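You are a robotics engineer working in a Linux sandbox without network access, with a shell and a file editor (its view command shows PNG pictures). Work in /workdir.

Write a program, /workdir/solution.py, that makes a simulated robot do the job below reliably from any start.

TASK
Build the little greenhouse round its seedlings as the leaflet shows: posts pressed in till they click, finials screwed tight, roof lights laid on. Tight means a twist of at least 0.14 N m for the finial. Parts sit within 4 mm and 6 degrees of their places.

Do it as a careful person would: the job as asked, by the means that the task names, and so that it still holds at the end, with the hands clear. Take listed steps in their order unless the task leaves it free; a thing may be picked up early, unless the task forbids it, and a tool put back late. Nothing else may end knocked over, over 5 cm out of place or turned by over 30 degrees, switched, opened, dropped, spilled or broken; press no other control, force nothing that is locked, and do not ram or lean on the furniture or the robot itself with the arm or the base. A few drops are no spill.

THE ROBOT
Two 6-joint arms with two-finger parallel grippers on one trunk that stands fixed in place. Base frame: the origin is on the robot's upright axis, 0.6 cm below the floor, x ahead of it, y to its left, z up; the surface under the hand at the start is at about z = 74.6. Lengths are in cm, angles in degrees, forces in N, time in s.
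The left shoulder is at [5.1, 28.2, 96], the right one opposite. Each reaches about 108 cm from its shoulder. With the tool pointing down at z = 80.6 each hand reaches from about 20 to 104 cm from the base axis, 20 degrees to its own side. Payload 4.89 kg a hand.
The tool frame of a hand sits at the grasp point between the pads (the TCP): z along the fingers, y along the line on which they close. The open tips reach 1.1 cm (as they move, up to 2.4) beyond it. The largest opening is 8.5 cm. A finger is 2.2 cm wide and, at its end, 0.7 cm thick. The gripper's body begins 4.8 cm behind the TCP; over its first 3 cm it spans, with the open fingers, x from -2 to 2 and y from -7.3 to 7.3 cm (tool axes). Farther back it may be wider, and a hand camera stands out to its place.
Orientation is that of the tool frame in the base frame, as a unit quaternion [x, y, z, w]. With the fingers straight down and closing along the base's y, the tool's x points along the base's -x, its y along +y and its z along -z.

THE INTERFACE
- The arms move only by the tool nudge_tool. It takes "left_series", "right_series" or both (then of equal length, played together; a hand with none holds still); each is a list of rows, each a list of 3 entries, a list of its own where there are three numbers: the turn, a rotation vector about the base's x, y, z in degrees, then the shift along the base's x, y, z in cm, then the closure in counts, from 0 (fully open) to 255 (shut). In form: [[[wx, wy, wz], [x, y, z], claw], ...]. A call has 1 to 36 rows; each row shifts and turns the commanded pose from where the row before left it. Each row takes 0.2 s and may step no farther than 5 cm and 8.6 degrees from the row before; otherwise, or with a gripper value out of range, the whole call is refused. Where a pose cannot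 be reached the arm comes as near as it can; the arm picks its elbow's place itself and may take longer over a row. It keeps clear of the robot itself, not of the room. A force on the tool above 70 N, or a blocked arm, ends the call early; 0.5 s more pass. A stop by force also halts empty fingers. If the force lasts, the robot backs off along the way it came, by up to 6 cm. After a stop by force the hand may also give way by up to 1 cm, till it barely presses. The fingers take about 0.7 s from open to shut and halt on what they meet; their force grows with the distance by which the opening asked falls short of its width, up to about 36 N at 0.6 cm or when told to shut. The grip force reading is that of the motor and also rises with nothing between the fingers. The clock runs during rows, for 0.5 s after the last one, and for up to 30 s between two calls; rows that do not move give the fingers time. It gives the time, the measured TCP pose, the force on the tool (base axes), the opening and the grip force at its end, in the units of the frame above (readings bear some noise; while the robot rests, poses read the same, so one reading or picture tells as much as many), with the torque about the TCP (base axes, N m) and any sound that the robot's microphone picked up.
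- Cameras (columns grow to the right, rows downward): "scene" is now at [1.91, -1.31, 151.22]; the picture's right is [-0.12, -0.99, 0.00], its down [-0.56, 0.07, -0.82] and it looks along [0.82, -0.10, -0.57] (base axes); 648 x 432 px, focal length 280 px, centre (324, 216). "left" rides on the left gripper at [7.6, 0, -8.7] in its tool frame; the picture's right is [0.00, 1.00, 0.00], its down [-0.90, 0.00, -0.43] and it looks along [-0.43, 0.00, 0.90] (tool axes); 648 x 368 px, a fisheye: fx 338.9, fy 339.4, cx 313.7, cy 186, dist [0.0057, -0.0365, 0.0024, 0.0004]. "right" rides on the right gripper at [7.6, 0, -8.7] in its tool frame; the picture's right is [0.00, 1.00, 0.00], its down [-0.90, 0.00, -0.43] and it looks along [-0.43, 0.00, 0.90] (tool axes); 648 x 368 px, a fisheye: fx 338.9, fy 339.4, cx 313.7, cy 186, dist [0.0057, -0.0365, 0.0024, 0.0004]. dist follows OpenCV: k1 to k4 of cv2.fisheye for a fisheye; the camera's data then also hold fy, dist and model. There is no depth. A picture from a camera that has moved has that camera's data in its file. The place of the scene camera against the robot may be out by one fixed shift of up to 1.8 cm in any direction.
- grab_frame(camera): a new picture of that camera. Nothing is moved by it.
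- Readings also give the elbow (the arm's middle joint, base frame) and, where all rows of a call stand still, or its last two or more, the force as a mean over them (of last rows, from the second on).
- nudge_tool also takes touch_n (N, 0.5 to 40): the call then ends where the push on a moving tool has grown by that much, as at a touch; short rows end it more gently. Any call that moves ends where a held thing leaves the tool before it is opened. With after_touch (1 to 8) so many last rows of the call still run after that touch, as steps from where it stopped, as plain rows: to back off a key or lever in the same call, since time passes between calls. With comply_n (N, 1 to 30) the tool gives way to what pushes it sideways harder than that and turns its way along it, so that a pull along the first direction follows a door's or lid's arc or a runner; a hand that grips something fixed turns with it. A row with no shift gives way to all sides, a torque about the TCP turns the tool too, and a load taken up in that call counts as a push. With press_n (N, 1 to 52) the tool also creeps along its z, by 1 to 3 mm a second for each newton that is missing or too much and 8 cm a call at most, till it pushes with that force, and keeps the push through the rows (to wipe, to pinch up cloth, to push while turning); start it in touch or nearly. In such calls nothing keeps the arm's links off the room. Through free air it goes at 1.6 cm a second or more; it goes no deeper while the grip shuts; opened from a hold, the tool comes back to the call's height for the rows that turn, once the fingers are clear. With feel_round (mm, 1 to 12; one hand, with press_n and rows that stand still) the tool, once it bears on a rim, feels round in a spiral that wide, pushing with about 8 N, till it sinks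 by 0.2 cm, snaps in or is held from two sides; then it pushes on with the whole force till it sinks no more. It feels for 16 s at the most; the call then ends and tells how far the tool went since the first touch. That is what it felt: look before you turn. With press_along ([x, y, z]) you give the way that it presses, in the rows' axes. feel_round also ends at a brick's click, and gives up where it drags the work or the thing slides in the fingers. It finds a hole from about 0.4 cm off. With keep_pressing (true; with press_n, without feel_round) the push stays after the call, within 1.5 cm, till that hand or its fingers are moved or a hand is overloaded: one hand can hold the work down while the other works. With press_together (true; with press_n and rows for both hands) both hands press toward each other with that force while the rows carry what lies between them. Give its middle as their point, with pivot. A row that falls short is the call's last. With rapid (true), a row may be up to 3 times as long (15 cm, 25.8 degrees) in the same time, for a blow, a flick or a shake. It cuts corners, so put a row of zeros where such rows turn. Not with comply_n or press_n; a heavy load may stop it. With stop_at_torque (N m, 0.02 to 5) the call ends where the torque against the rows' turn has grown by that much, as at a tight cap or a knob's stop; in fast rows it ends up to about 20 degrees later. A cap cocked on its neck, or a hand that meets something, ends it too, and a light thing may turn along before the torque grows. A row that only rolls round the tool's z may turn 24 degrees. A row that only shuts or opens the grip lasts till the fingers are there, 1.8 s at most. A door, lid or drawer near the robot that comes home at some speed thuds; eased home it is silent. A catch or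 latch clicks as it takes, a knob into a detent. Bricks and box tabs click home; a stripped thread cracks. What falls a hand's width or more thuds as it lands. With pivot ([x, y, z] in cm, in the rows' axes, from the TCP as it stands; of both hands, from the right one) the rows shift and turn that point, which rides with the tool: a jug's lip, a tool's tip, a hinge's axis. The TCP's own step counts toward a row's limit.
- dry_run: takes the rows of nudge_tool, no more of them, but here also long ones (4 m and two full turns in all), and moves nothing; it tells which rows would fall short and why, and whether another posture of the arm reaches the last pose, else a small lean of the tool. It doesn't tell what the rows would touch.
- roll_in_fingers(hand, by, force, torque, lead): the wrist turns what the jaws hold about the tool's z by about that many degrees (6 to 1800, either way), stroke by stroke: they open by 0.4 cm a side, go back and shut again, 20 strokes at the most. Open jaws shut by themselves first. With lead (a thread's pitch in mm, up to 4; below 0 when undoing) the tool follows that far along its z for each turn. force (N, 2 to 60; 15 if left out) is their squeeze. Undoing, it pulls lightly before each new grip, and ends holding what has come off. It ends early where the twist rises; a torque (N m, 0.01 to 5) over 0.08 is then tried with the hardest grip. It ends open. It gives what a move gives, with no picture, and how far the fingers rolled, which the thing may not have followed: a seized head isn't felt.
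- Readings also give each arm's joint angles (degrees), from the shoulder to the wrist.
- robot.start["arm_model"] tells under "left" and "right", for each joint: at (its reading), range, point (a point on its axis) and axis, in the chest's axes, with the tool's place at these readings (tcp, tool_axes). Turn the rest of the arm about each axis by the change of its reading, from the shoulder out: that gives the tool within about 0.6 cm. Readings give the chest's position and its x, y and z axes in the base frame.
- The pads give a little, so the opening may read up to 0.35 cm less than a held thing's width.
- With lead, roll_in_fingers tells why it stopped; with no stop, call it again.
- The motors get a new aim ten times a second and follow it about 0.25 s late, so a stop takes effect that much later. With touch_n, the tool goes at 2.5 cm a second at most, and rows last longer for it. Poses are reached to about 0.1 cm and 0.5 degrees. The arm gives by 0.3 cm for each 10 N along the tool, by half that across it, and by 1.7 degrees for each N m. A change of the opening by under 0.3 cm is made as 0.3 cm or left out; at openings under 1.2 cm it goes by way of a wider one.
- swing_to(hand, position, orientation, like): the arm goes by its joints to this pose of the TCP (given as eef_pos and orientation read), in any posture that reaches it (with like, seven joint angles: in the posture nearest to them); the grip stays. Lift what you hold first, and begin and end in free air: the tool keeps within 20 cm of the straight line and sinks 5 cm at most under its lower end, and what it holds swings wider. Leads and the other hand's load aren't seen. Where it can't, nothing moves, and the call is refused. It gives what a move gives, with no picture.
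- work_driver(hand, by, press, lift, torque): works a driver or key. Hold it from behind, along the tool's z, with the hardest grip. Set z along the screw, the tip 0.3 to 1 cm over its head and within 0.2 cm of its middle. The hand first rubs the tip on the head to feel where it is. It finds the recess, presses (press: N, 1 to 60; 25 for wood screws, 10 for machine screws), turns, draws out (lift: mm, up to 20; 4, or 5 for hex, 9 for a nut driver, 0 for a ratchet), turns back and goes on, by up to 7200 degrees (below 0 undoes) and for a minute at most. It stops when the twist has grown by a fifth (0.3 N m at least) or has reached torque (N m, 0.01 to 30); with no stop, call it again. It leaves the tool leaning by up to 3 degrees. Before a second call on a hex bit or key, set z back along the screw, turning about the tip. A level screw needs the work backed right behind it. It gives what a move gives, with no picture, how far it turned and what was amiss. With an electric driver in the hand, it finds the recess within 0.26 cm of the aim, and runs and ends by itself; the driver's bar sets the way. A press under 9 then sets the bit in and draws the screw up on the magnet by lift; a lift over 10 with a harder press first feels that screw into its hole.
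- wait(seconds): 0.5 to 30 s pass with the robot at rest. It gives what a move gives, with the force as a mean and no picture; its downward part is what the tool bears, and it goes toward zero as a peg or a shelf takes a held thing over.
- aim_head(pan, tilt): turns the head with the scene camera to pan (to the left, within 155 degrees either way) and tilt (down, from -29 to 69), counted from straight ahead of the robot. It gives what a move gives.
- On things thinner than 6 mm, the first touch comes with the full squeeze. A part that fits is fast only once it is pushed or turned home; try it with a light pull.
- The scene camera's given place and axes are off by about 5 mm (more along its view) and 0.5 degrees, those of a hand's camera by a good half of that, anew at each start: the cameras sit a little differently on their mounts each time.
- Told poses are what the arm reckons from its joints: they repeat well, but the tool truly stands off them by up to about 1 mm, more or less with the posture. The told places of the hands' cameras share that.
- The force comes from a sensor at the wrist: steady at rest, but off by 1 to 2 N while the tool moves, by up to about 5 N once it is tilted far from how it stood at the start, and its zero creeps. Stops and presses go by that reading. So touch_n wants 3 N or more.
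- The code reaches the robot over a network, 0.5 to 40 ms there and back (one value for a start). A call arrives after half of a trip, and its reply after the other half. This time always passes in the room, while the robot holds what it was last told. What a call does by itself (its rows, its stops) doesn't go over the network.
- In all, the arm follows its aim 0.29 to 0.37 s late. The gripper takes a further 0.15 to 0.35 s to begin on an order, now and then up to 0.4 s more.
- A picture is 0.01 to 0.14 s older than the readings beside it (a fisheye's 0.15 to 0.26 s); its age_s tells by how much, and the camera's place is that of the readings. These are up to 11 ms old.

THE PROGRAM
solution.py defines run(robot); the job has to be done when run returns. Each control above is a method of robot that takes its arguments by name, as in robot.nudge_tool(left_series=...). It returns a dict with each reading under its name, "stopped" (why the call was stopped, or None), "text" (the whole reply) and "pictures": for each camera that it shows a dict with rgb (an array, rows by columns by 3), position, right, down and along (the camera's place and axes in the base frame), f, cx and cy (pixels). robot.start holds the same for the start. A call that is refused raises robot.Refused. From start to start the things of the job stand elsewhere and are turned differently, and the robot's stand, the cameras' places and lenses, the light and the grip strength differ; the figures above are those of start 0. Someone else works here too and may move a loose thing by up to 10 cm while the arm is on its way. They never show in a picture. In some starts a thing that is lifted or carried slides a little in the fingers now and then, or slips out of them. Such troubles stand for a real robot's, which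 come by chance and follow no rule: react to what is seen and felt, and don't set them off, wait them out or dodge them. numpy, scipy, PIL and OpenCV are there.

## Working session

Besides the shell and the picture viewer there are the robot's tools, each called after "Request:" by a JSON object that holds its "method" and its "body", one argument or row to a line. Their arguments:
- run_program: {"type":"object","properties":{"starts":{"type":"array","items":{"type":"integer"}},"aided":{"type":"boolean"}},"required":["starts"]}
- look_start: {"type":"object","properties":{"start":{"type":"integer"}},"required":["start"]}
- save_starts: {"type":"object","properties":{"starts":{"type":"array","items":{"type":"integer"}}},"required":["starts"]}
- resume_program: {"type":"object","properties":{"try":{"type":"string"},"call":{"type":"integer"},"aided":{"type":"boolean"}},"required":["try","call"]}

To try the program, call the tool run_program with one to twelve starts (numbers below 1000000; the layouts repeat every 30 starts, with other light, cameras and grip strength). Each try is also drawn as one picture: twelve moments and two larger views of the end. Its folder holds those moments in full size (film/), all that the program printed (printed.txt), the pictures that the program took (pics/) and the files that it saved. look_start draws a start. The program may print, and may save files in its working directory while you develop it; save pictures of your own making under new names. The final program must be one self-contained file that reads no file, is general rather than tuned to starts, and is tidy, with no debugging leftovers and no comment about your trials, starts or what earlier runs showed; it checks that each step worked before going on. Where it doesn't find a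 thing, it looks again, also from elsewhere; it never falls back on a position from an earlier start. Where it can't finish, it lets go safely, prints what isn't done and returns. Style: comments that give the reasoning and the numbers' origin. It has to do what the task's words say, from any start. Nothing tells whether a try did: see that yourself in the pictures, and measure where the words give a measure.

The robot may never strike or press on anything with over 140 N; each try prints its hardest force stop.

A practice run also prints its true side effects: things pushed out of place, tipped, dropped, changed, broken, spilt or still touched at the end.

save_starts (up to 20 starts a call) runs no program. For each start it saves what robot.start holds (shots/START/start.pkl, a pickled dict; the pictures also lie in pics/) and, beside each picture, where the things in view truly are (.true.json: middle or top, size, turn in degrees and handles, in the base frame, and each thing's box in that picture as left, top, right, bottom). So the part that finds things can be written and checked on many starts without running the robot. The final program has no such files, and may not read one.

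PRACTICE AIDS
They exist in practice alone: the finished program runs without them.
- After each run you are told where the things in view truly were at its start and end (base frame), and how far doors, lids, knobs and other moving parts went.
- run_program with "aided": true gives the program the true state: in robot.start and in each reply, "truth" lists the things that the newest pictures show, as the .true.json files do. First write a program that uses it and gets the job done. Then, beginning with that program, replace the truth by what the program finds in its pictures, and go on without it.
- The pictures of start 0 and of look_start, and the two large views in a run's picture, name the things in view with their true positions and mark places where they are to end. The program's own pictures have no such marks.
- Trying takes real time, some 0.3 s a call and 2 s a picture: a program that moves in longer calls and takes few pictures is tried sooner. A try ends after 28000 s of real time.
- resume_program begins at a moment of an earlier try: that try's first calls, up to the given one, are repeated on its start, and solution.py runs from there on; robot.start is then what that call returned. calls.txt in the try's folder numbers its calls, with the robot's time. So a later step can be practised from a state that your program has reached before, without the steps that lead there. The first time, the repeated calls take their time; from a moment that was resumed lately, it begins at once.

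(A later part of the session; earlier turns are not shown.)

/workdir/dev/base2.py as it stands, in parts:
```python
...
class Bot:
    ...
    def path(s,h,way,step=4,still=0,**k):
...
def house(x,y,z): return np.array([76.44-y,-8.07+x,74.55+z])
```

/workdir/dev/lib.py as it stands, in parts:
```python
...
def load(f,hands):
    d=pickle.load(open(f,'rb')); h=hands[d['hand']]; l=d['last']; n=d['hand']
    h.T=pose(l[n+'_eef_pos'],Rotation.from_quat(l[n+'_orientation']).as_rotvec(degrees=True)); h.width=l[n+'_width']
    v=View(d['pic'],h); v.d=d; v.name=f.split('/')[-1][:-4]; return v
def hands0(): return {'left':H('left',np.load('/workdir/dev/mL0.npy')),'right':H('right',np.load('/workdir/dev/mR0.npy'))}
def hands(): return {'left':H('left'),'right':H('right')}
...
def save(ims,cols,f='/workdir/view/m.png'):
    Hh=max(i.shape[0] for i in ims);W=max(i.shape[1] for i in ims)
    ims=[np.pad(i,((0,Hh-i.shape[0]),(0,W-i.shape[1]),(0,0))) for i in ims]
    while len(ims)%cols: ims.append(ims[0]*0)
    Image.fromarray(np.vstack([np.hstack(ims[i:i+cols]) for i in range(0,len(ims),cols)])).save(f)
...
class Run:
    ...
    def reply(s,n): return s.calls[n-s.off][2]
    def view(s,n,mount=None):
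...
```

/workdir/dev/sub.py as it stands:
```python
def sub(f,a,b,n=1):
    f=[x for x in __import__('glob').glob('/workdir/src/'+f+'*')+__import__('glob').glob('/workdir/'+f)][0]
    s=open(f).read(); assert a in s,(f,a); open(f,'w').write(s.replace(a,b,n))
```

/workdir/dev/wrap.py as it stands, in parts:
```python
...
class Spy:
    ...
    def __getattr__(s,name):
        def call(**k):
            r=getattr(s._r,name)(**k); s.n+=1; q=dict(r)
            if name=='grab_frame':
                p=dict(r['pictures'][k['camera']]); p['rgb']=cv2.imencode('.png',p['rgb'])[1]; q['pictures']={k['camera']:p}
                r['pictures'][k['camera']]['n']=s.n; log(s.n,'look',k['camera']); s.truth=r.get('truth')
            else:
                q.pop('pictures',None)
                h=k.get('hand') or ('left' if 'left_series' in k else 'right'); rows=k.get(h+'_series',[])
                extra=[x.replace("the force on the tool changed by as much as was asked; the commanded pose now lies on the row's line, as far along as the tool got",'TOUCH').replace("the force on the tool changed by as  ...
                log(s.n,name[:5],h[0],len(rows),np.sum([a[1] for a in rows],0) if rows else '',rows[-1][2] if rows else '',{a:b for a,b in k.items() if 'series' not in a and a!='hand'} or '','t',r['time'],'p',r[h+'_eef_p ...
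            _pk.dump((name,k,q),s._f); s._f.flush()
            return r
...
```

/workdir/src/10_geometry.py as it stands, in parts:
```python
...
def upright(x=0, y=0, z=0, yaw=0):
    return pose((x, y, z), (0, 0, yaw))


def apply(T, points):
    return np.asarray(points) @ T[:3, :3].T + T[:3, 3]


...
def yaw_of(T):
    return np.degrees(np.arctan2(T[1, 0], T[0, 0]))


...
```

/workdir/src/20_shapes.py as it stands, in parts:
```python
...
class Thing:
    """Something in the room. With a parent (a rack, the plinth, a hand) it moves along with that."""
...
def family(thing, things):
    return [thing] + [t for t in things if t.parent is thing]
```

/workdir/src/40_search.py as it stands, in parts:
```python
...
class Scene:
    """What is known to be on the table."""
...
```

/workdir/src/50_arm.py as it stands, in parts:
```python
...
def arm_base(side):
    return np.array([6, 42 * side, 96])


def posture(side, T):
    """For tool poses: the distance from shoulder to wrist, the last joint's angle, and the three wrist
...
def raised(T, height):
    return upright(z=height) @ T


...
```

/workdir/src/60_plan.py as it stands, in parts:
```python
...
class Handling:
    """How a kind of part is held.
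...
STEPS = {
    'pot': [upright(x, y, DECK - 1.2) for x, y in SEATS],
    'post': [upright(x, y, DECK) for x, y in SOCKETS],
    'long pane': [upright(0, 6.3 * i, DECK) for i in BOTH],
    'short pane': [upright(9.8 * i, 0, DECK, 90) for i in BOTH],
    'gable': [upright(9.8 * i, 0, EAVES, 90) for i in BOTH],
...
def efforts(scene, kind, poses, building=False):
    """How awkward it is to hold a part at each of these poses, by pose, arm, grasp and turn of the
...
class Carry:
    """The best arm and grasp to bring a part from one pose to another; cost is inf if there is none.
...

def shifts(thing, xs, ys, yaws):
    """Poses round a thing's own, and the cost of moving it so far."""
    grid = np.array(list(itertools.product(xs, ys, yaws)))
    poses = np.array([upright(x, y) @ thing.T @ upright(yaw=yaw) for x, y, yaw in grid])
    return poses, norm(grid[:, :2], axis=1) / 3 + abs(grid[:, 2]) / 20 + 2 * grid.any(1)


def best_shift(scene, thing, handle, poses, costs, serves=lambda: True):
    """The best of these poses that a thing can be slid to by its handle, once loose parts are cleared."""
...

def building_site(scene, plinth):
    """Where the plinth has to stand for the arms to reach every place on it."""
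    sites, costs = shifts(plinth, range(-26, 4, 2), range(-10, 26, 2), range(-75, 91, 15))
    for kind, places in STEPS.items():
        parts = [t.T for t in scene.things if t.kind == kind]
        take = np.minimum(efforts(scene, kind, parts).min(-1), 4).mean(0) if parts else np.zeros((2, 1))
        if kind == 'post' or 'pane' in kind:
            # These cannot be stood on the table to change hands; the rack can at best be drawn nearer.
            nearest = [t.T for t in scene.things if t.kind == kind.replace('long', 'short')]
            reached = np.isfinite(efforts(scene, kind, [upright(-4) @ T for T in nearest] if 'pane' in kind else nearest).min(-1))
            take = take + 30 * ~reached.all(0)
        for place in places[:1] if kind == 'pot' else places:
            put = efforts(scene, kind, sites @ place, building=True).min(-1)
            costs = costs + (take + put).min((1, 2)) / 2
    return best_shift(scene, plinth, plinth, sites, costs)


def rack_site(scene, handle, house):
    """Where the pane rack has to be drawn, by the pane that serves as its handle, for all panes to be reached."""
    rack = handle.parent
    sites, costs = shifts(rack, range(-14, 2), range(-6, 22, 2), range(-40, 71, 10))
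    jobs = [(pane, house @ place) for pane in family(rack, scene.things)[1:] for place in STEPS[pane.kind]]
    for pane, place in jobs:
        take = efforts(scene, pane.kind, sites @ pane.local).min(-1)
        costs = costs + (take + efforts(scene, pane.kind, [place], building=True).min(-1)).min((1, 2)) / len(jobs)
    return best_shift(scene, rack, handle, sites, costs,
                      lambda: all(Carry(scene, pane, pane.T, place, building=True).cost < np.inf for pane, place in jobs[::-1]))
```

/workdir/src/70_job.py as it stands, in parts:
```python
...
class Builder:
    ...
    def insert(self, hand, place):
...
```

```bash
cd /workdir && cat > /tmp/a.py <<'EOF'
import sys; sys.path.insert(0,'/workdir/dev')
from lib import *
r=Run('013_start4')
for n in (195,229):
    q=r.reply(n); print({k:v for k,v in q.items() if not k.startswith(('left_','right_','chest','text','truth','head'))}); print(repr(q['text'][-250:]))
print([t['name'] for t in r.reply(229)['truth']])
r=Run('013_start13')
for i,c in enumerate(r.calls):
    if 'left the tool' in str(c[2].get('stopped')):
        print(i,c[2]['stopped'],len(c[1].get('left_series',c[1].get('right_series'))))
        for a,b in zip(r.calls[i-1][2]['truth'],c[2]['truth']):
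            if a['centre']!=b['centre']: print(a['name'],a['centre'],b['centre'],b['tilt'])
EOF
python /tmp/a.py; grep -a -B8 -A3 'left the tool' runs/013_start13/log.txt | cut -c1-170;  grep -a 'roll' runs/013_start1/log.txt | cut -c1-250; for s in 1 4 13 17; do grep -a "'touch_n': 15" runs/013_start$s/log.txt | cut -c1-220; done; tail -3 runs/013_start13/log.txt
```

```text
{'stopped': None, 'time': 407.9, 'fingers rolled': 1130.0, 'strokes': 7}
'nt angles: [14.1, 53.0, 0.0, 41.1, 93.8, 89.0, 148.5]\nright_elbow: [38.7, -33.01, 121.61]\nchest position: [-0.0, 0.01, 96.0]\nchest axes: [[1.0, 0.0, 0.0], [0.0, 1.0, 0.0], [0.0, 0.0, 1.0]]\nhead pan, tilt: [2.2, 43.0]\nfingers rolled: 1130.0\nstrokes: 7'
{'stopped': None, 'time': 556.0, 'fingers rolled': 980.0, 'strokes': 6}
'nt angles: [-6.1, -25.3, 0.0, 121.5, 96.1, 90.2, -6.3]\nright_elbow: [-11.98, -39.4, 134.4]\nchest position: [-0.0, 0.01, 96.0]\nchest axes: [[1.0, 0.0, 0.0], [0.0, 1.0, 0.0], [0.0, 0.0, 1.0]]\nhead pan, tilt: [2.2, 43.0]\nfingers rolled: 980.0\nstrokes: 6'
['greenhouse plinth', 'potted seedling', 'potted seedling', 'potted seedling', 'potted seedling', 'potted seedling', 'long pane', 'short pane', 'long pane', 'short pane', 'gable', 'roof light', 'gable', 'roof light', 'ridge beam', 'corner post']
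105 stopped in row 4 (left hand): the held thing left the tool; the commanded pose is now the measured one 4
corner post [78.3, 15.7, 81.2] [78.4, 16.2, 81.2] 5
   fit 98 post  [-0.01  0.01  0.   -0.27  0.04  0.27] +- [0.02 0.04 0.   0.28 0.16 0.65] share 0.86 of 80
99 nudge l 3 [-0.11  0.   -3.52] 159  t 173.7 p [78.14, 15.65, 90.26] F [-0.5, -0.7, 0.2] T [0.1, -0.08, -0.01] w 3.2
100 look left
   fit 100 post  [-0.   -0.05  0.    0.1   0.1   0.07] +- [0.02 0.04 0.   0.26 0.14 0.62] share 0.74 of 91
101 nudge l 2 [0.13 0.04 0.07] 159  t 174.8 p [78.31, 15.76, 90.3] F [-0.9, -0.6, -0.2] T [0.07, -0.15, 0.0] w 3.2
102 nudge l 12 [-0.04 -0.07 -4.47] 159 {'touch_n': 4} t 177.9 p [78.29, 15.59, 85.91] F [0.0, -0.6, -0.7] T [0.1, -0.02, -0.01] w 3.2
103 nudge l 1 [-0.02  0.1  -0.08] 159  t 178.8 p [78.3, 15.7, 85.8] F [-0.5, -0.5, -0.6] T [0.07, -0.08, -0.03] w 3.2
104 nudge l 1 [0. 0. 0.] 255  t 180.2 p [78.31, 15.7, 85.79] F [-0.3, -0.6, -0.2] T [0.07, -0.05, 0.01] w 1.8
105 nudge l 4 [0.  0.  4.5] 255  t 181.8 p [78.32, 15.71, 90.32] F [-0.2, -0.7, -0.9] T [0.09, -0.05, -0.04] w 0.0 stopped in row 4 (left hand): the held thing left the t
106 look left
>> grasp post[78.46 15.65 76.23] left tilt 10 cost 1.1
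107 nudge l 5 [-0.05 -0.02  3.51] 159  t 184.1 p [78.24, 15.72, 93.85] F [-0.7, -0.3, -0.8] T [0.06, -0.13, -0.01] w 3.2
199 roll_ r 0   {'by': 1800, 'force': 20, 'torque': 0.2, 'lead': 1} t 375.9 p [79.96, -3.6, 95.39] F [-0.5, 0.2, -0.4] T [-0.05, -0.1, 0.0] w 3.2 fingers rolled: 1130.0 strokes: 7
30 nudge l 11 [-4.58  2.77  0.02] 255 {'touch_n': 15} t 65.5 p [81.36, 16.19, 78.23] F [-1.4, 0.2, -0.4] T [0.16, -0.21, -0.18] w 3.6
30 nudge l 10 [3.39 3.36 0.  ] 255 {'touch_n': 15} t 73.4 p [84.06, 11.56, 77.53] F [1.2, -0.3, -0.1] T [0.24, 0.06, 0.21] w 3.59
30 nudge l 10 [-4.14 -2.04 -0.13] 255 {'touch_n': 15} t 67.4 p [69.43, -12.74, 78.44] F [3.1, 1.4, 0.7] T [0.11, 0.27, 0.08] w 3.6
31 nudge r 10 [-4.05  1.96  0.04] 255 {'touch_n': 15} t 71.0 p [81.01, -31.21, 78.02] F [1.3, -0.6, -0.4] T [-0.34, 0.2, -0.05] w 3.6
## checkpoint 197 beam
>> install finial [-9.8  0.  18.1]|0
>> set_down finial[ 61.29 -57.9   74.53] 
```

View /workdir/runs/013_start4/film.png

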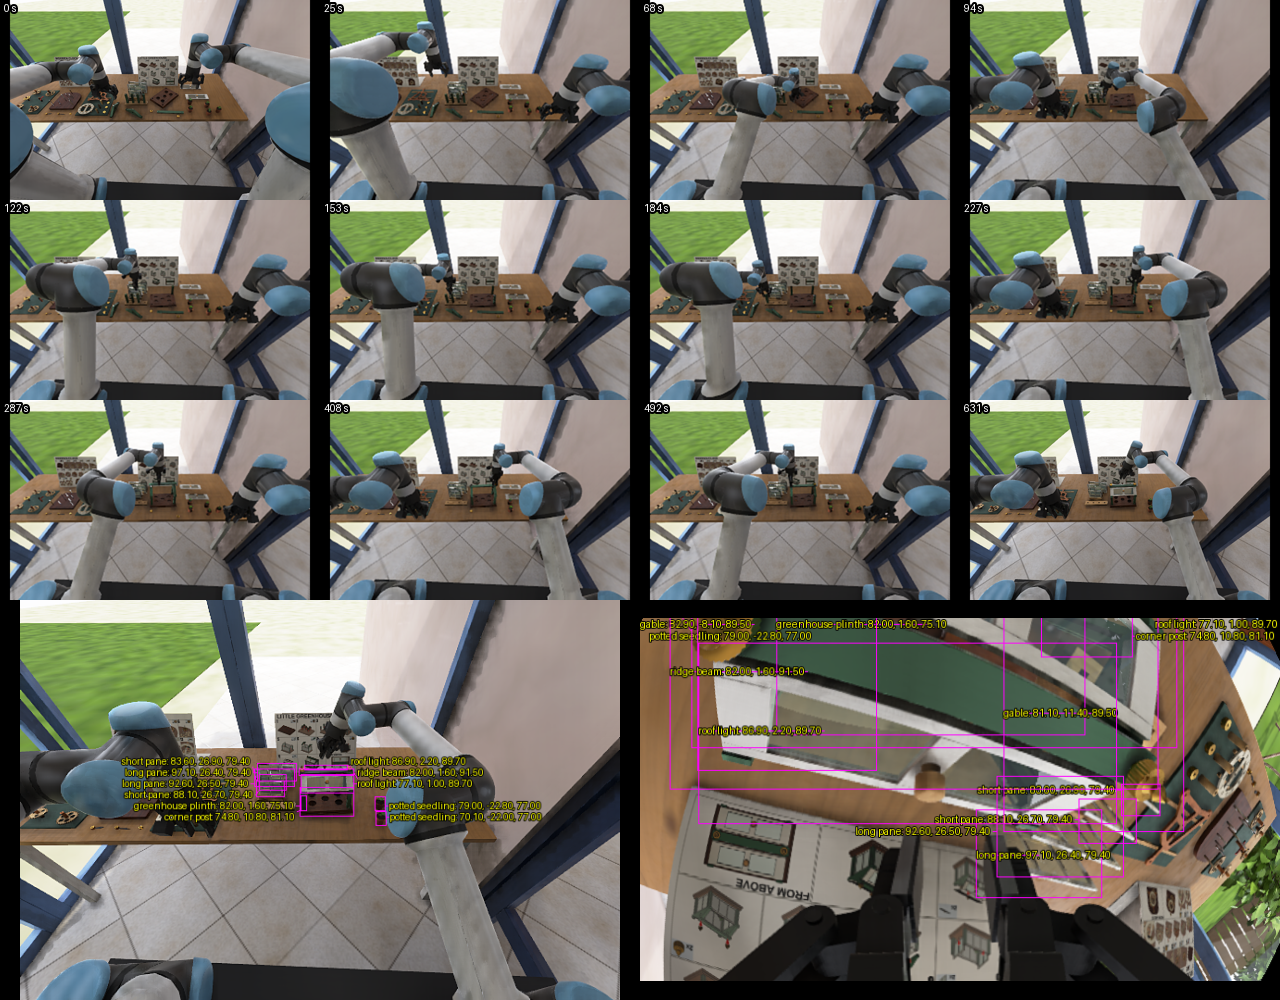

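```bash
cd /workdir
cat >> dev/lib.py <<'EOF'
def scene_of(f):
    d=eval(open(f).read()); sc=Scene(); th=sc.things=[Thing(k,np.array(T)) for k,T,p in d['things']]; sc.table=th[0]
    for t,(k,T,p) in zip(th,d['things']):
        if p and not isinstance(p,str): t.parent=th[p]
    return sc
EOF
cat > /tmp/a.py <<'EOF'
import sys; sys.path.insert(0,'/workdir/dev')
from lib import *
sc=scene_of('/workdir/runs/013_start13/cp_197.txt'); house=sc.things[1]
for t in sc.things:
    if t.kind=='finial':
        print(t.T[:3,3],apply(inv(sc.table.T),t.T[:3,3])); print(efforts(sc,'finial',[t.T]).min(-1))
for p in STEPS['finial']: print(efforts(sc,'finial',[house.T@p],True).min(-1))
print([t.kind for t in sc.things])
r=Run('013_start13'); save([r.view(n).rgb for n in (7,9,11,13,18,22) if r.calls[n][0]=='grab_frame'],2)
EOF
python /tmp/a.py
```

```text
[ 61.289 -57.899  74.532] [ 9.167 20.773  0.   ]
[[[  inf   inf   inf   inf   inf   inf]
  [0.002 0.412 1.142 2.192 3.562 5.252]]]
[65.436  1.371 74.532] [ 7.096 80.152  0.   ]
[[[0.021 0.432 1.163 2.212 3.581 5.269]
  [0.015 0.425 1.156 2.205 3.575 5.263]]]
[[[inf inf inf inf inf inf]
  [inf inf inf inf inf inf]]]
[[[1.043   inf   inf   inf   inf   inf]
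  [0.002   inf   inf   inf   inf   inf]]]
['table', 'plinth', 'leaflet', 'mat', 'beam', 'pane rack', 'short pane', 'short pane', 'long pane', 'long pane', 'post rack', 'post', 'post', 'post', 'post', 'gable', 'gable', 'roof light', 'roof light', 'pot', 'pot', 'pot', 'pot', 'pot', 'finial', 'finial']
```

```bash
cd /workdir && cat dev/t9.py; cat >> dev/lib.py <<'EOF'
def plan_view(sc,name='',extra=(),s=6):
    im=np.full((72*s,120*s,3),255,np.uint8); Ti=inv(sc.table.T)
    px=lambda P:(np.stack([118-apply(Ti,P)[...,1],66-apply(Ti,P)[...,0]],-1)*s).astype(np.int32)
    for t in sc.things[1:]:
        c={'plinth':(160,60,40),'pot':(230,120,60),'finial':(200,170,0),'roof light':(120,120,120)}.get(t.kind,(0,0,255) if 'pane' in t.kind else (0,140,60))
        cv2.polylines(im,[cv2.convexHull(px(apply(t.T,t.shape.corners)))],True,c,1,cv2.LINE_AA)
    for t in extra: cv2.polylines(im,[cv2.convexHull(px(apply(t.T,t.shape.corners)))],True,(255,0,255),1,cv2.LINE_AA)
    cv2.polylines(im,[px(apply(sc.table.T,np.array([(0,120,0),(0,0,0),(66,0,0)])))],False,(0,0,0),1)
    for side in (1,-1):
        a=np.linspace(-1.3,1.3,60); cv2.polylines(im,[px(arm_base(side)+90*np.stack([np.cos(a),np.sin(a),0*a],-1))],False,(200,200,200),1)
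    cv2.putText(im,str(name),(3,14),0,.5,(0,0,0),1); return im
EOF
cat > /tmp/a.py <<'EOF'
import sys; sys.path.insert(0,'/workdir/dev')
from lib import *
S=pickle.load(open('/workdir/dev/scenes.pkl','rb')); print(type(S[2]))
EOF
python /tmp/a.py
```

```text
from lib import *
D=pickle.load(open('dev/scenes.pkl','rb'))
def scene_of(s):
    sc=Scene(); sc.things=[Thing(k,T) for k,T,p in D[s]]; sc.table=sc.things[0]
    for t,(k,T,p) in zip(sc.things,D[s]):
        if p: t.attach(sc.things[p])
    return sc
def d(a,b): return '(%.0f,%.0f|%.0f)'%(*(b-a)[:2,3],yaw_of(inv(a)@b))
def tl(c,k): h=HANDLING[k]; return '%s%d'%(c.arm[0],[t for g,t in zip(h.grasps,h.tilts) if g is c.grasp][0])
if __name__=='__main__':
  for s in map(int,sys.argv[1:]) if sys.argv[1:] else D:
    sc=scene_of(s); t0=time.time(); pl=[t for t in sc.things if t.kind=='plinth'][0]
    site=building_site(sc,pl)
    if site is None: print(s,'NO SITE'); continue
    met,sw=in_the_way(sc,pl,site); print('==',s,'site',d(pl.T,site),[t.kind for t in met],'%.0fs'%(time.time()-t0),end=' ')
    for t in met:
        T=spare_place(sc,t,site@np.array(STEPS[t.kind]),sw); print('clear',T is not None and d(t.T,T),end=' ')
        if T is not None: t.T=T
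    pl.T=site
    for k,places in STEPS.items():
        if k=='long pane':
            rack=[t for t in sc.things if t.kind=='pane rack'][0]; h=family(rack,sc.things)[1]; T=rack_site(sc,h,pl.T)
            print('RACK',T is not None and (d(rack.T,T),[t.kind for t in in_the_way(sc,rack,T)[0]]),end=' ')
            if T is not None: rack.T=T
        print(k,end=':')
        for p in places:
            parts=[t for t in sc.things if t.kind==k and t.parent is not pl]
            c,t=min([(Carry(sc,t,t.T,pl.T@p,True),t) for t in parts],key=lambda a:a[0].cost)
            if c.cost==np.inf:
                T=spare_place(sc,t,[pl.T@p],footprint(sc,[pl])); print('relay',T is not None and d(t.T,T),end='')
                if T is not None: t.T=T; c=Carry(sc,t,t.T,pl.T@p,True)
            print(tl(c,k)+'/%.0f'%c.cost if c.cost<np.inf else 'FAIL',end=' ')
            t.attach(pl); t.local=p
    print('%.0fs'%(time.time()-t0))
<class 'list'>
```

```bash
cd /workdir && cat > /tmp/a.py <<'EOF'
import sys; sys.path.insert(0,'/workdir/dev')
from t9 import *
ims=[]
for s in (2,7,10,13,17,11):
    sc=scene_of(s); pl=sc.things[1]; site=building_site(sc,pl)
    print(s,[t.T[:2,3].round(0) for t in sc.things if 'long' in t.kind],[round(yaw_of(t.T)) for t in sc.things if 'rack' in t.kind])
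    ims.append(plan_view(sc,s,[Thing('plinth',site)],5))
save(ims,2)
EOF
python /tmp/a.py; python - <<'EOF'
import json,glob
for s in range(20):
    T={}
    for f in glob.glob(f'/workdir/shots/{s}/pics/*.true.json'):
        for t in json.load(open(f))['things']: T[(t['name'],tuple(t['centre']))]=t
    g=lambda n:sorted((t['centre'][0],t['centre'][1],t['yaw']) for t in T.values() if n in t['name'])
    print(s,'plinth',g('plinth'),'far',g('long')[-1:],'post',g('post'))
EOF
```

```text
2 [array([95., 18.]), array([99., 17.])] [-105, 83]
7 [array([96., 19.]), array([100.,  18.])] [-105, 84]
10 [array([94.,  8.]), array([99.,  7.])] [-98, 89]
13 [array([94., 12.]), array([99., 12.])] [-91, 85]
17 [array([95.,  3.]), array([99.,  3.])] [-97, 82]
11 [array([93., 27.]), array([98., 27.])] [-96, 91]
0 plinth [(82.2, -7.6, -176.0)] far [(97.9, 24.9, -90.0)] post [(73.7, 30.5, -85.0)]
1 plinth [(81.3, 4.5, 79.0)] far [(97.6, 33.7, -84.0)] post [(74.1, 36.9, -90.0)]
2 plinth [(86.6, -6.2, -1.0)] far [(99.4, 16.8, -105.0)] post [(79.3, 31.4, -97.0)]
3 plinth [(77.7, -15.1, -83.0)] far [(94.3, 14.1, -85.0)] post [(73.1, 19.9, -89.0)]
4 plinth [(86.2, -0.2, -40.0)] far [(97.1, 26.4, -92.0)] post [(77.1, 32.8, -87.0)]
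5 plinth [(78.4, -4.2, -85.0)] far [(94.7, 24.0, -89.0)] post [(71.8, 33.7, -85.0)]
6 plinth [(81.5, -10.7, 63.0)] far [(96.2, 20.2, -100.0)] post [(75.5, 25.2, -94.0)]
7 plinth [(82.7, -6.2, -100.0)] far [(100.4, 18.0, -105.0)] post [(80.2, 31.5, -96.0)]
8 plinth [(87.1, -5.8, 79.0)] far [(98.5, 33.0, -73.0)] post [(74.6, 35.2, -85.0)]
9 plinth [(81.5, 1.9, -85.0)] far [(98.4, 28.8, -86.0)] post [(77.6, 34.0, -93.0)]
10 plinth [(80.3, -13.9, -98.0)] far [(99.0, 6.9, -98.0)] post [(78.6, 23.4, -91.0)]
11 plinth [(92.7, -2.6, 93.0)] far [(98.0, 26.8, -96.0)] post [(77.5, 37.2, -89.0)]
12 plinth [(82.0, 2.1, -175.0)] far [(96.8, 22.1, -97.0)] post [(75.5, 34.9, -88.0)]
13 plinth [(82.8, -14.2, -4.0)] far [(98.7, 11.9, -91.0)] post [(78.4, 15.7, -95.0)]
14 plinth [(80.1, 5.1, 110.0)] far [(95.4, 33.1, -88.0)] post [(74.9, 40.1, -87.0)]
15 plinth [(87.0, -7.1, -177.0)] far [(96.1, 20.9, -88.0)] post [(74.5, 25.6, -84.0)]
16 plinth [(80.6, 12.5, -82.0)] far [(94.6, 36.2, -88.0)] post [(71.1, 45.0, -79.0)]
17 plinth [(86.5, -23.3, -114.0)] far [(99.1, 2.8, -97.0)] post [(78.5, 14.1, -98.0)]
18 plinth [(81.7, -10.8, -82.0)] far [(98.4, 20.2, -96.0)] post [(76.2, 23.2, -85.0)]
19 plinth [(86.5, -3.0, 18.0)] far [(98.0, 29.8, -95.0)] post [(76.1, 37.2, -90.0)]
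```

View /workdir/view/m.png

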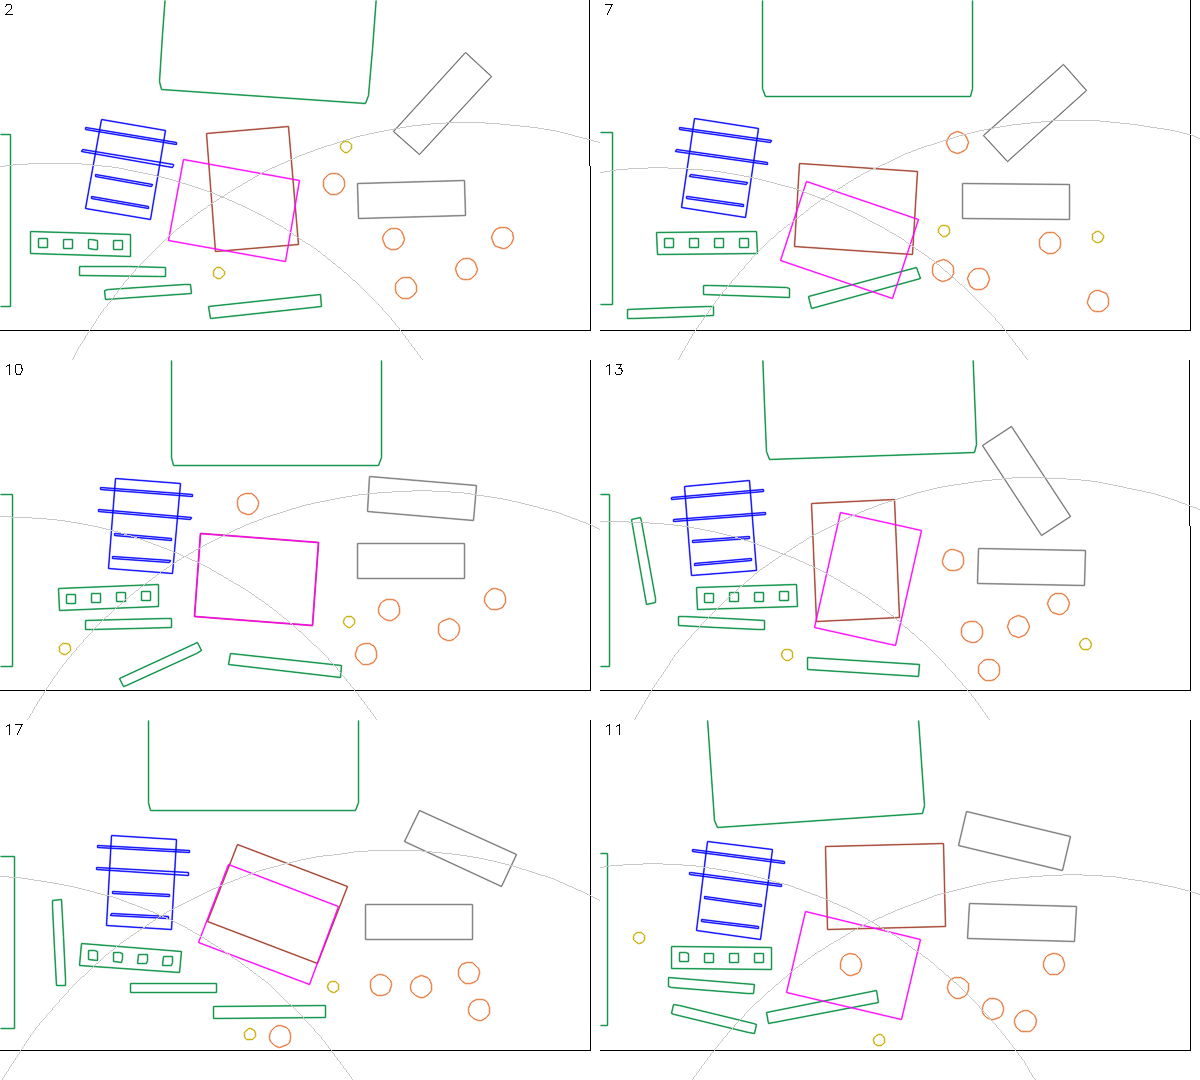

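```bash
cd /workdir && python - <<'EOF'
import sys; sys.path.insert(0,'dev')
from sub import sub
sub('60',"""[(5.75, 0, 0, 0.4)]),""","""[(5.75, 0, 0, 0.4)], ENDWAYS),""")
sub('60',"""[(2.25, 0, 0, 0.4)]),""","""[(2.25, 0, 0, 0.4)], ENDWAYS),""")
sub('60',"""FAR = (0, 10, 20, 30, 40, 50)
""","""FAR = (0, 10, 20, 30, 40, 50)
ENDWAYS = (0, -10, -18, -25, 10)        # leaning further the other way would hide that end
""")
sub('60',"def efforts(scene, kind, poses, building=False):","def efforts(scene, kind, poses, building=False, spare=0.2):")
sub('60',"pinch_tilt / 40 +","abs(pinch_tilt) / 40 +")
sub('60',"FULL_STRETCH - 0.6)","FULL_STRETCH - spare)")
sub('60',"put = efforts(scene, kind, sites @ place, building=True).min(-1)","put = efforts(scene, kind, sites @ place, building=True, spare=1.4).min(-1)")
sub('60',"""    sites, costs = shifts(rack, range(-14, 2), range(-6, 22, 2), range(-40, 71, 10))
""","""    sites, costs = shifts(rack, range(-4, 2), range(-4, 5), range(-24, 25, 4))
    costs[norm((sites - rack.T)[:, :2, 3], axis=1) > 4] = np.inf
""")
sub('60',"take = efforts(scene, pane.kind, sites @ pane.local).min(-1)","take = efforts(scene, pane.kind, sites @ pane.local, spare=0.8).min(-1)")
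EOF
(python dev/t9.py 2 7 10 13 17 > /tmp/o1 & python dev/t9.py 1 4 8 11 16 > /tmp/o2; wait); cat /tmp/o1 /tmp/o2 | sed 's/pot:.*post:/post:/'
```

```text
== 2 site (-14,2|-0) ['beam', 'finial'] 12s clear (-5,-49|-6) clear (-6,-22|-5) post:l0/1 l0/1 l10/3 l0/1 RACK False long pane:relay FalseFAIL relay FalseFAIL short pane:l0/1 l10/4 gable:l0/3 r0/1 beam:r0/1 finial:l0/2 r0/3 roof light:r10/2 r20/3 17s
== 7 site (-12,2|-0) ['beam', 'gable'] 11s clear (22,-54|-15) clear (26,18|-88) post:l10/2 l0/1 l0/1 l0/1 RACK False long pane:relay FalseFAIL relay FalseFAIL short pane:l0/1 l0/2 gable:l0/1 l0/1 beam:r0/1 finial:r0/2 r0/3 roof light:r0/2 r20/3 17s
== 10 site (0,0|-0) [] 2s post:r0/2 r10/3 l20/3 l0/1 RACK False long pane:relay FalseFAIL relay FalseFAIL short pane:relay (-20,7|-145)r0/1 l10/4 gable:r0/1 r0/2 beam:r0/1 finial:r0/2 relay (-4,-3|-4)r0/3 roof light:r0/2 r30/4 5s
== 13 site (-4,-2|-15) [] 13s post:r10/2 r0/1 l0/1 l0/1 RACK False long pane:relay FalseFAIL relay FalseFAIL short pane:relay (-19,3|175)r0/1 l0/2 gable:r0/2 l0/1 beam:l20/6 finial:r0/3 r0/2 roof light:r0/2 r20/3 15s
== 17 site (-2,-2|15) [] 3s post:r0/1 r0/1 r10/2 r10/3 RACK False long pane:relay FalseFAIL relay FalseFAIL short pane:r10/4 relay (-25,8|153)r0/1 gable:r0/2 r20/5 beam:r0/1 finial:r0/2 r0/3 roof light:r0/2 r30/4 5s
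== 1 site (-2,2|15) [] 3s post:l10/3 l0/1 l0/1 l0/1 RACK ('(-1,-1|4)', []) long pane:l0/2 l0/3 short pane:l0/2 l0/1 gable:r0/1 l0/1 beam:l0/3 finial:r0/3 l0/2 roof light:r0/2 r40/7 8s
== 4 site (-12,0|-30) ['beam', 'finial'] 14s clear (22,-44|-88) clear (1,7|3) post:l10/3 l0/1 l0/1 l0/1 RACK ('(0,0|12)', []) long pane:l0/1 l10/4 short pane:l0/3 l0/1 gable:r0/1 l0/1 beam:r0/1 finial:r0/3 r0/4 roof light:r0/2 r30/4 19s
== 8 site (-6,8|15) ['gable'] 11s clear (0,24|-93) post:r20/4 l0/1 l0/1 l0/1 RACK ('(0,0|4)', []) long pane:l10/4 l10/4 short pane:l10/3 l0/1 gable:r0/1 l0/1 beam:l0/3 finial:r0/2 relay (-28,3|5)l0/2 roof light:r0/2 r50/9 19s
== 11 site (-16,6|-15) ['beam', 'pot'] 11s clear (7,-55|49) clear (12,38|1) post:l10/2 l0/1 l0/1 l0/1 RACK ('(0,0|20)', []) long pane:l0/2 l10/4 short pane:l0/1 l0/1 gable:l0/2 l0/2 beam:r0/1 finial:l0/3 relay (2,-10|1)l0/2 roof light:r0/2 r30/4 28s
== 16 site (-2,0|-0) [] 2s post:l10/2 l0/1 l0/1 l0/1 RACK ('(0,0|0)', []) long pane:l0/1 l0/2 short pane:l0/1 l0/1 gable:l0/1 l0/2 beam:l0/1 finial:l0/3 l0/2 roof light:r0/2 r50/14 2s
```

```bash
cd /workdir && cat > /tmp/a.py <<'EOF'
import sys; sys.path.insert(0,'/workdir/dev')
from t9 import *
for s in (2,7,10,13,17):
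    sc=scene_of(s); rack=[t for t in sc.things if t.kind=='pane rack'][0]; fam=family(rack,sc.things)
    for pane,side in ((fam[4],1),(fam[3],1),(fam[4],-1)):
        out=[]
        for tilts,x in (((0,-10,-18,-25,10),5.75),((0,-15,-30,-40),7.2)):
            h=Handling(2,10,7,1.5,[(x,0,0,.4)],tilts)
            out.append(' '.join('%3.0f'%min(posture(side,raised(rack.T@upright(yaw=side*y)@pane.local@t@g,3))[0]-80.6 for t in h.turns for g in h.grasps) for y in (0,12,24,36,48,60,90)))
        print(s,side,pane.T[:2,3].round(),' | '.join(out))
EOF
python /tmp/a.py
```

```text
2 1 [99. 17.]   6   5   2  -0  -3  -5 -10 |   6   4   2  -0  -2  -4  -8
2 1 [95. 18.]   2   0  -2  -4  -6  -8 -11 |   1  -0  -2  -4  -5  -7  -8
2 -1 [99. 17.]  13  10   8   6   5   4   4 |  14  12  10   8   7   6   5
7 1 [100.  18.]   7   6   4   1  -1  -4  -9 |   7   5   3   1  -1  -3  -7
7 1 [96. 19.]   2   2  -1  -3  -5  -7  -9 |   2   1  -1  -3  -5  -6  -8
7 -1 [100.  18.]  14  12  10   8   6   5   6 |  15  13  12  10   9   8   7
10 1 [99.  7.]   7   5   2  -0  -3  -5  -9 |   7   4   2   0  -1  -3  -7
10 1 [94.  8.]   3   1  -2  -4  -5  -7  -8 |   2   0  -1  -3  -4  -5  -6
10 -1 [99.  7.]   9   6   4   2  -0  -2  -3 |   9   7   5   4   2   1  -1
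13 1 [99. 12.]   5   2  -0  -3  -5  -7 -11 |   4   2   0  -2  -4  -5  -9
13 1 [94. 12.]   1  -2  -4  -6  -7  -8  -9 |  -0  -2  -4  -5  -6  -7  -8
13 -1 [99. 12.]  12   9   7   5   3   1  -1 |  12  10   8   6   5   3   1
17 1 [99.  3.]   9   6   4   1  -1  -4  -7 |   8   6   4   2   0  -2  -5
17 1 [95.  3.]   4   2  -0  -2  -4  -5  -6 |   4   2   0  -1  -2  -3  -4
17 -1 [99.  3.]   8   5   3   1  -1  -3  -5 |   8   6   4   2   1  -1  -3
```

```bash
cd /workdir && python - <<'EOF'
import sys; sys.path.insert(0,'dev')
from sub import sub
s=open('src/60_plan.py').read()
a=s.index("def building_site(")
s=s[:a]+'''def building_site(scene, plinth):
    """Where the plinth has to stand for the arms to reach every place on it, with a little to spare."""
    sites, costs = shifts(plinth.T, range(-26, 4, 2), range(-10, 26, 2), range(-75, 91, 15))
    for kind, places in STEPS.items():
        parts = [t.T for t in scene.things if t.kind == kind] or [plinth.T]
        take = efforts(scene, kind, parts, spare=0.8).min(-1)
        if kind == 'long pane':
            take = np.array([[0], [30]])        # their rack is drawn toward the left arm
        elif kind in ('post', 'short pane'):
            take = np.minimum(take, 30).mean(0)
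        else:
            take = np.minimum(take, 4).mean(0)  # these can be stood on the table to change hands
        for place in places[:1] if kind == 'pot' else places:
            put = efforts(scene, kind, sites @ place, building=True, spare=1.1).min(-1)
            costs = costs + (take + put).min((1, 2)) / 2
    return best_shift(scene, plinth, plinth, sites, costs)


def rack_site(scene, handle, jobs, home=None):
    """Where the pane rack has to be slid, by the pane that serves as its handle, for these (pane, place)
    jobs to be within reach. With `home` it has to stand about there."""
    rack = handle.parent
    if home is None:
        sites, costs = shifts(rack.T, range(-10, 5), range(-4, 23, 2), range(-20, 81, 10))
    else:
        sites, costs = shifts(home, range(-2, 2), range(-2, 3), range(-15, 16, 5))
    for pane, place in jobs:
        take = efforts(scene, pane.kind, sites @ pane.local, spare=1.1).min(-1)
        costs = costs + (take + efforts(scene, pane.kind, [place], building=True).min(-1)).min((1, 2)) / len(jobs)
    return best_shift(scene, rack, handle, sites, costs, lambda: all(
        Carry(scene, pane, pane.T, place, building=True).cost < np.inf for pane, place in jobs))
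'''
open('src/60_plan.py','w').write(s)
sub('60','''def shifts(thing, xs, ys, yaws):
    """Poses round a thing's own, and the cost of moving it so far."""''','''def shifts(T, xs, ys, yaws):
    """Poses round this one, and the cost of moving a thing so far."""''')
sub('60',"upright(x, y) @ thing.T @ upright(yaw=yaw) for","upright(x, y) @ T @ upright(yaw=yaw) for")
sub('dev/t9.py',"""        if k=='long pane':
            rack=[t for t in sc.things if t.kind=='pane rack'][0]; h=family(rack,sc.things)[1]; T=rack_site(sc,h,pl.T)
""","""        if 'pane' in k:
            rack=[t for t in sc.things if t.kind=='pane rack'][0]; h=family(rack,sc.things)[1]
            if k=='long pane': home=rack.T
            T=rack_site(sc,h,[(t,pl.T@p) for t in sc.things if t.kind==k for p in places],home if k=='short pane' else None)
""")
EOF
(python dev/t9.py 2 7 10 13 17 > /tmp/o1 & python dev/t9.py 1 4 8 11 16 > /tmp/o2; wait); cat /tmp/o1 /tmp/o2 | sed 's/pot:.*post:/post:/;s/gable:.*beam/beam/'
```

```text
== 2 site (-14,2|-0) ['beam', 'finial'] 14s clear (-5,-49|-6) clear (-6,-22|-5) post:l0/1 l0/1 l10/3 l0/1 RACK ('(0,0|50)', []) long pane:l0/1 l10/3 RACK ('(0,0|-50)', []) short pane:l0/1 l10/4 beam:r0/1 finial:l0/2 r0/3 roof light:r10/2 r20/3 20s
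== 7 site (-12,2|-0) ['beam', 'gable'] 13s clear (22,-54|-15) clear (26,18|-88) post:l10/2 l0/1 l0/1 l0/1 RACK ('(0,0|60)', []) long pane:l0/2 l10/3 RACK ('(0,0|-60)', []) short pane:l0/1 l0/2 beam:r0/1 finial:r0/2 r0/3 roof light:r0/2 r20/3 20s
== 10 site (-10,2|-0) ['beam', 'gable'] 14s clear (2,-47|36) clear (28,22|-115) post:r0/2 l0/1 l0/1 l0/1 RACK ('(1,0|50)', []) long pane:l10/3 l10/3 RACK ('(-1,0|-50)', []) short pane:l10/3 l-10/3 beam:r0/1 finial:r0/2 l0/2 roof light:r0/2 r10/2 23s
== 13 site (-4,-2|-15) [] 15s post:r10/2 r0/1 l0/1 l0/1 RACK ('(1,0|40)', []) long pane:l10/3 l10/4 RACK False short pane:relay (-22,7|135)r0/1 l0/3 beam:l20/6 finial:r0/3 r0/2 roof light:r0/2 r20/3 17s
== 17 site (-6,4|75) ['beam', 'gable'] 12s clear (-2,22|-0) clear (-11,-37|0) post:r10/2 r0/1 r0/1 l0/1 RACK ('(0,0|50)', []) long pane:l10/4 l10/5 RACK ('(-2,-2|-60)', []) short pane:r0/2 r10/4 beam:r0/1 finial:r0/2 r0/2 roof light:r0/2 r20/3 22s
== 1 site (-2,2|15) [] 4s post:l10/3 l0/1 l0/1 l0/1 RACK ('(-3,-2|0)', []) long pane:l0/2 l0/2 RACK ('(3,2|0)', []) short pane:l0/2 l0/1 beam:l0/3 finial:r0/3 l0/2 roof light:r0/2 r40/7 6s
== 4 site (-10,0|90) ['beam'] 16s clear (22,-44|-88) post:l0/1 l10/2 l0/1 l0/1 RACK ('(1,-2|20)', []) long pane:l0/2 l10/5 RACK ('(-1,2|-20)', []) short pane:l0/1 l0/1 beam:r0/1 finial:l0/5 relay (1,-3|3)r0/2 roof light:r20/3 r30/4 41s
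== 8 site (-6,8|15) ['gable'] 12s clear (0,24|-93) post:r20/4 l0/1 l0/1 l0/1 RACK ('(0,0|10)', []) long pane:l10/4 l0/3 RACK ('(0,0|-10)', []) short pane:l10/3 l0/1 beam:l0/3 finial:r0/2 relay (-28,3|5)l0/2 roof light:r0/2 r50/9 20s
== 11 site (-16,6|-15) ['beam', 'pot'] 12s clear (7,-55|49) clear (12,38|1) post:l10/2 l0/1 l0/1 l0/1 RACK ('(1,0|30)', []) long pane:l0/2 l10/3 RACK ('(-1,0|-30)', []) short pane:l0/1 l0/1 beam:r0/1 finial:l0/3 relay (2,-10|1)l0/2 roof light:r0/2 r30/4 31s
== 16 site (0,0|-0) [] 2s post:l10/2 l0/1 l0/1 l0/1 RACK ('(0,0|0)', []) long pane:l0/2 l0/2 RACK ('(0,0|0)', []) short pane:l0/1 l0/1 beam:l0/1 finial:l0/3 l0/2 roof light:r0/2 relay (-20,4|23)r50/10 9s
```

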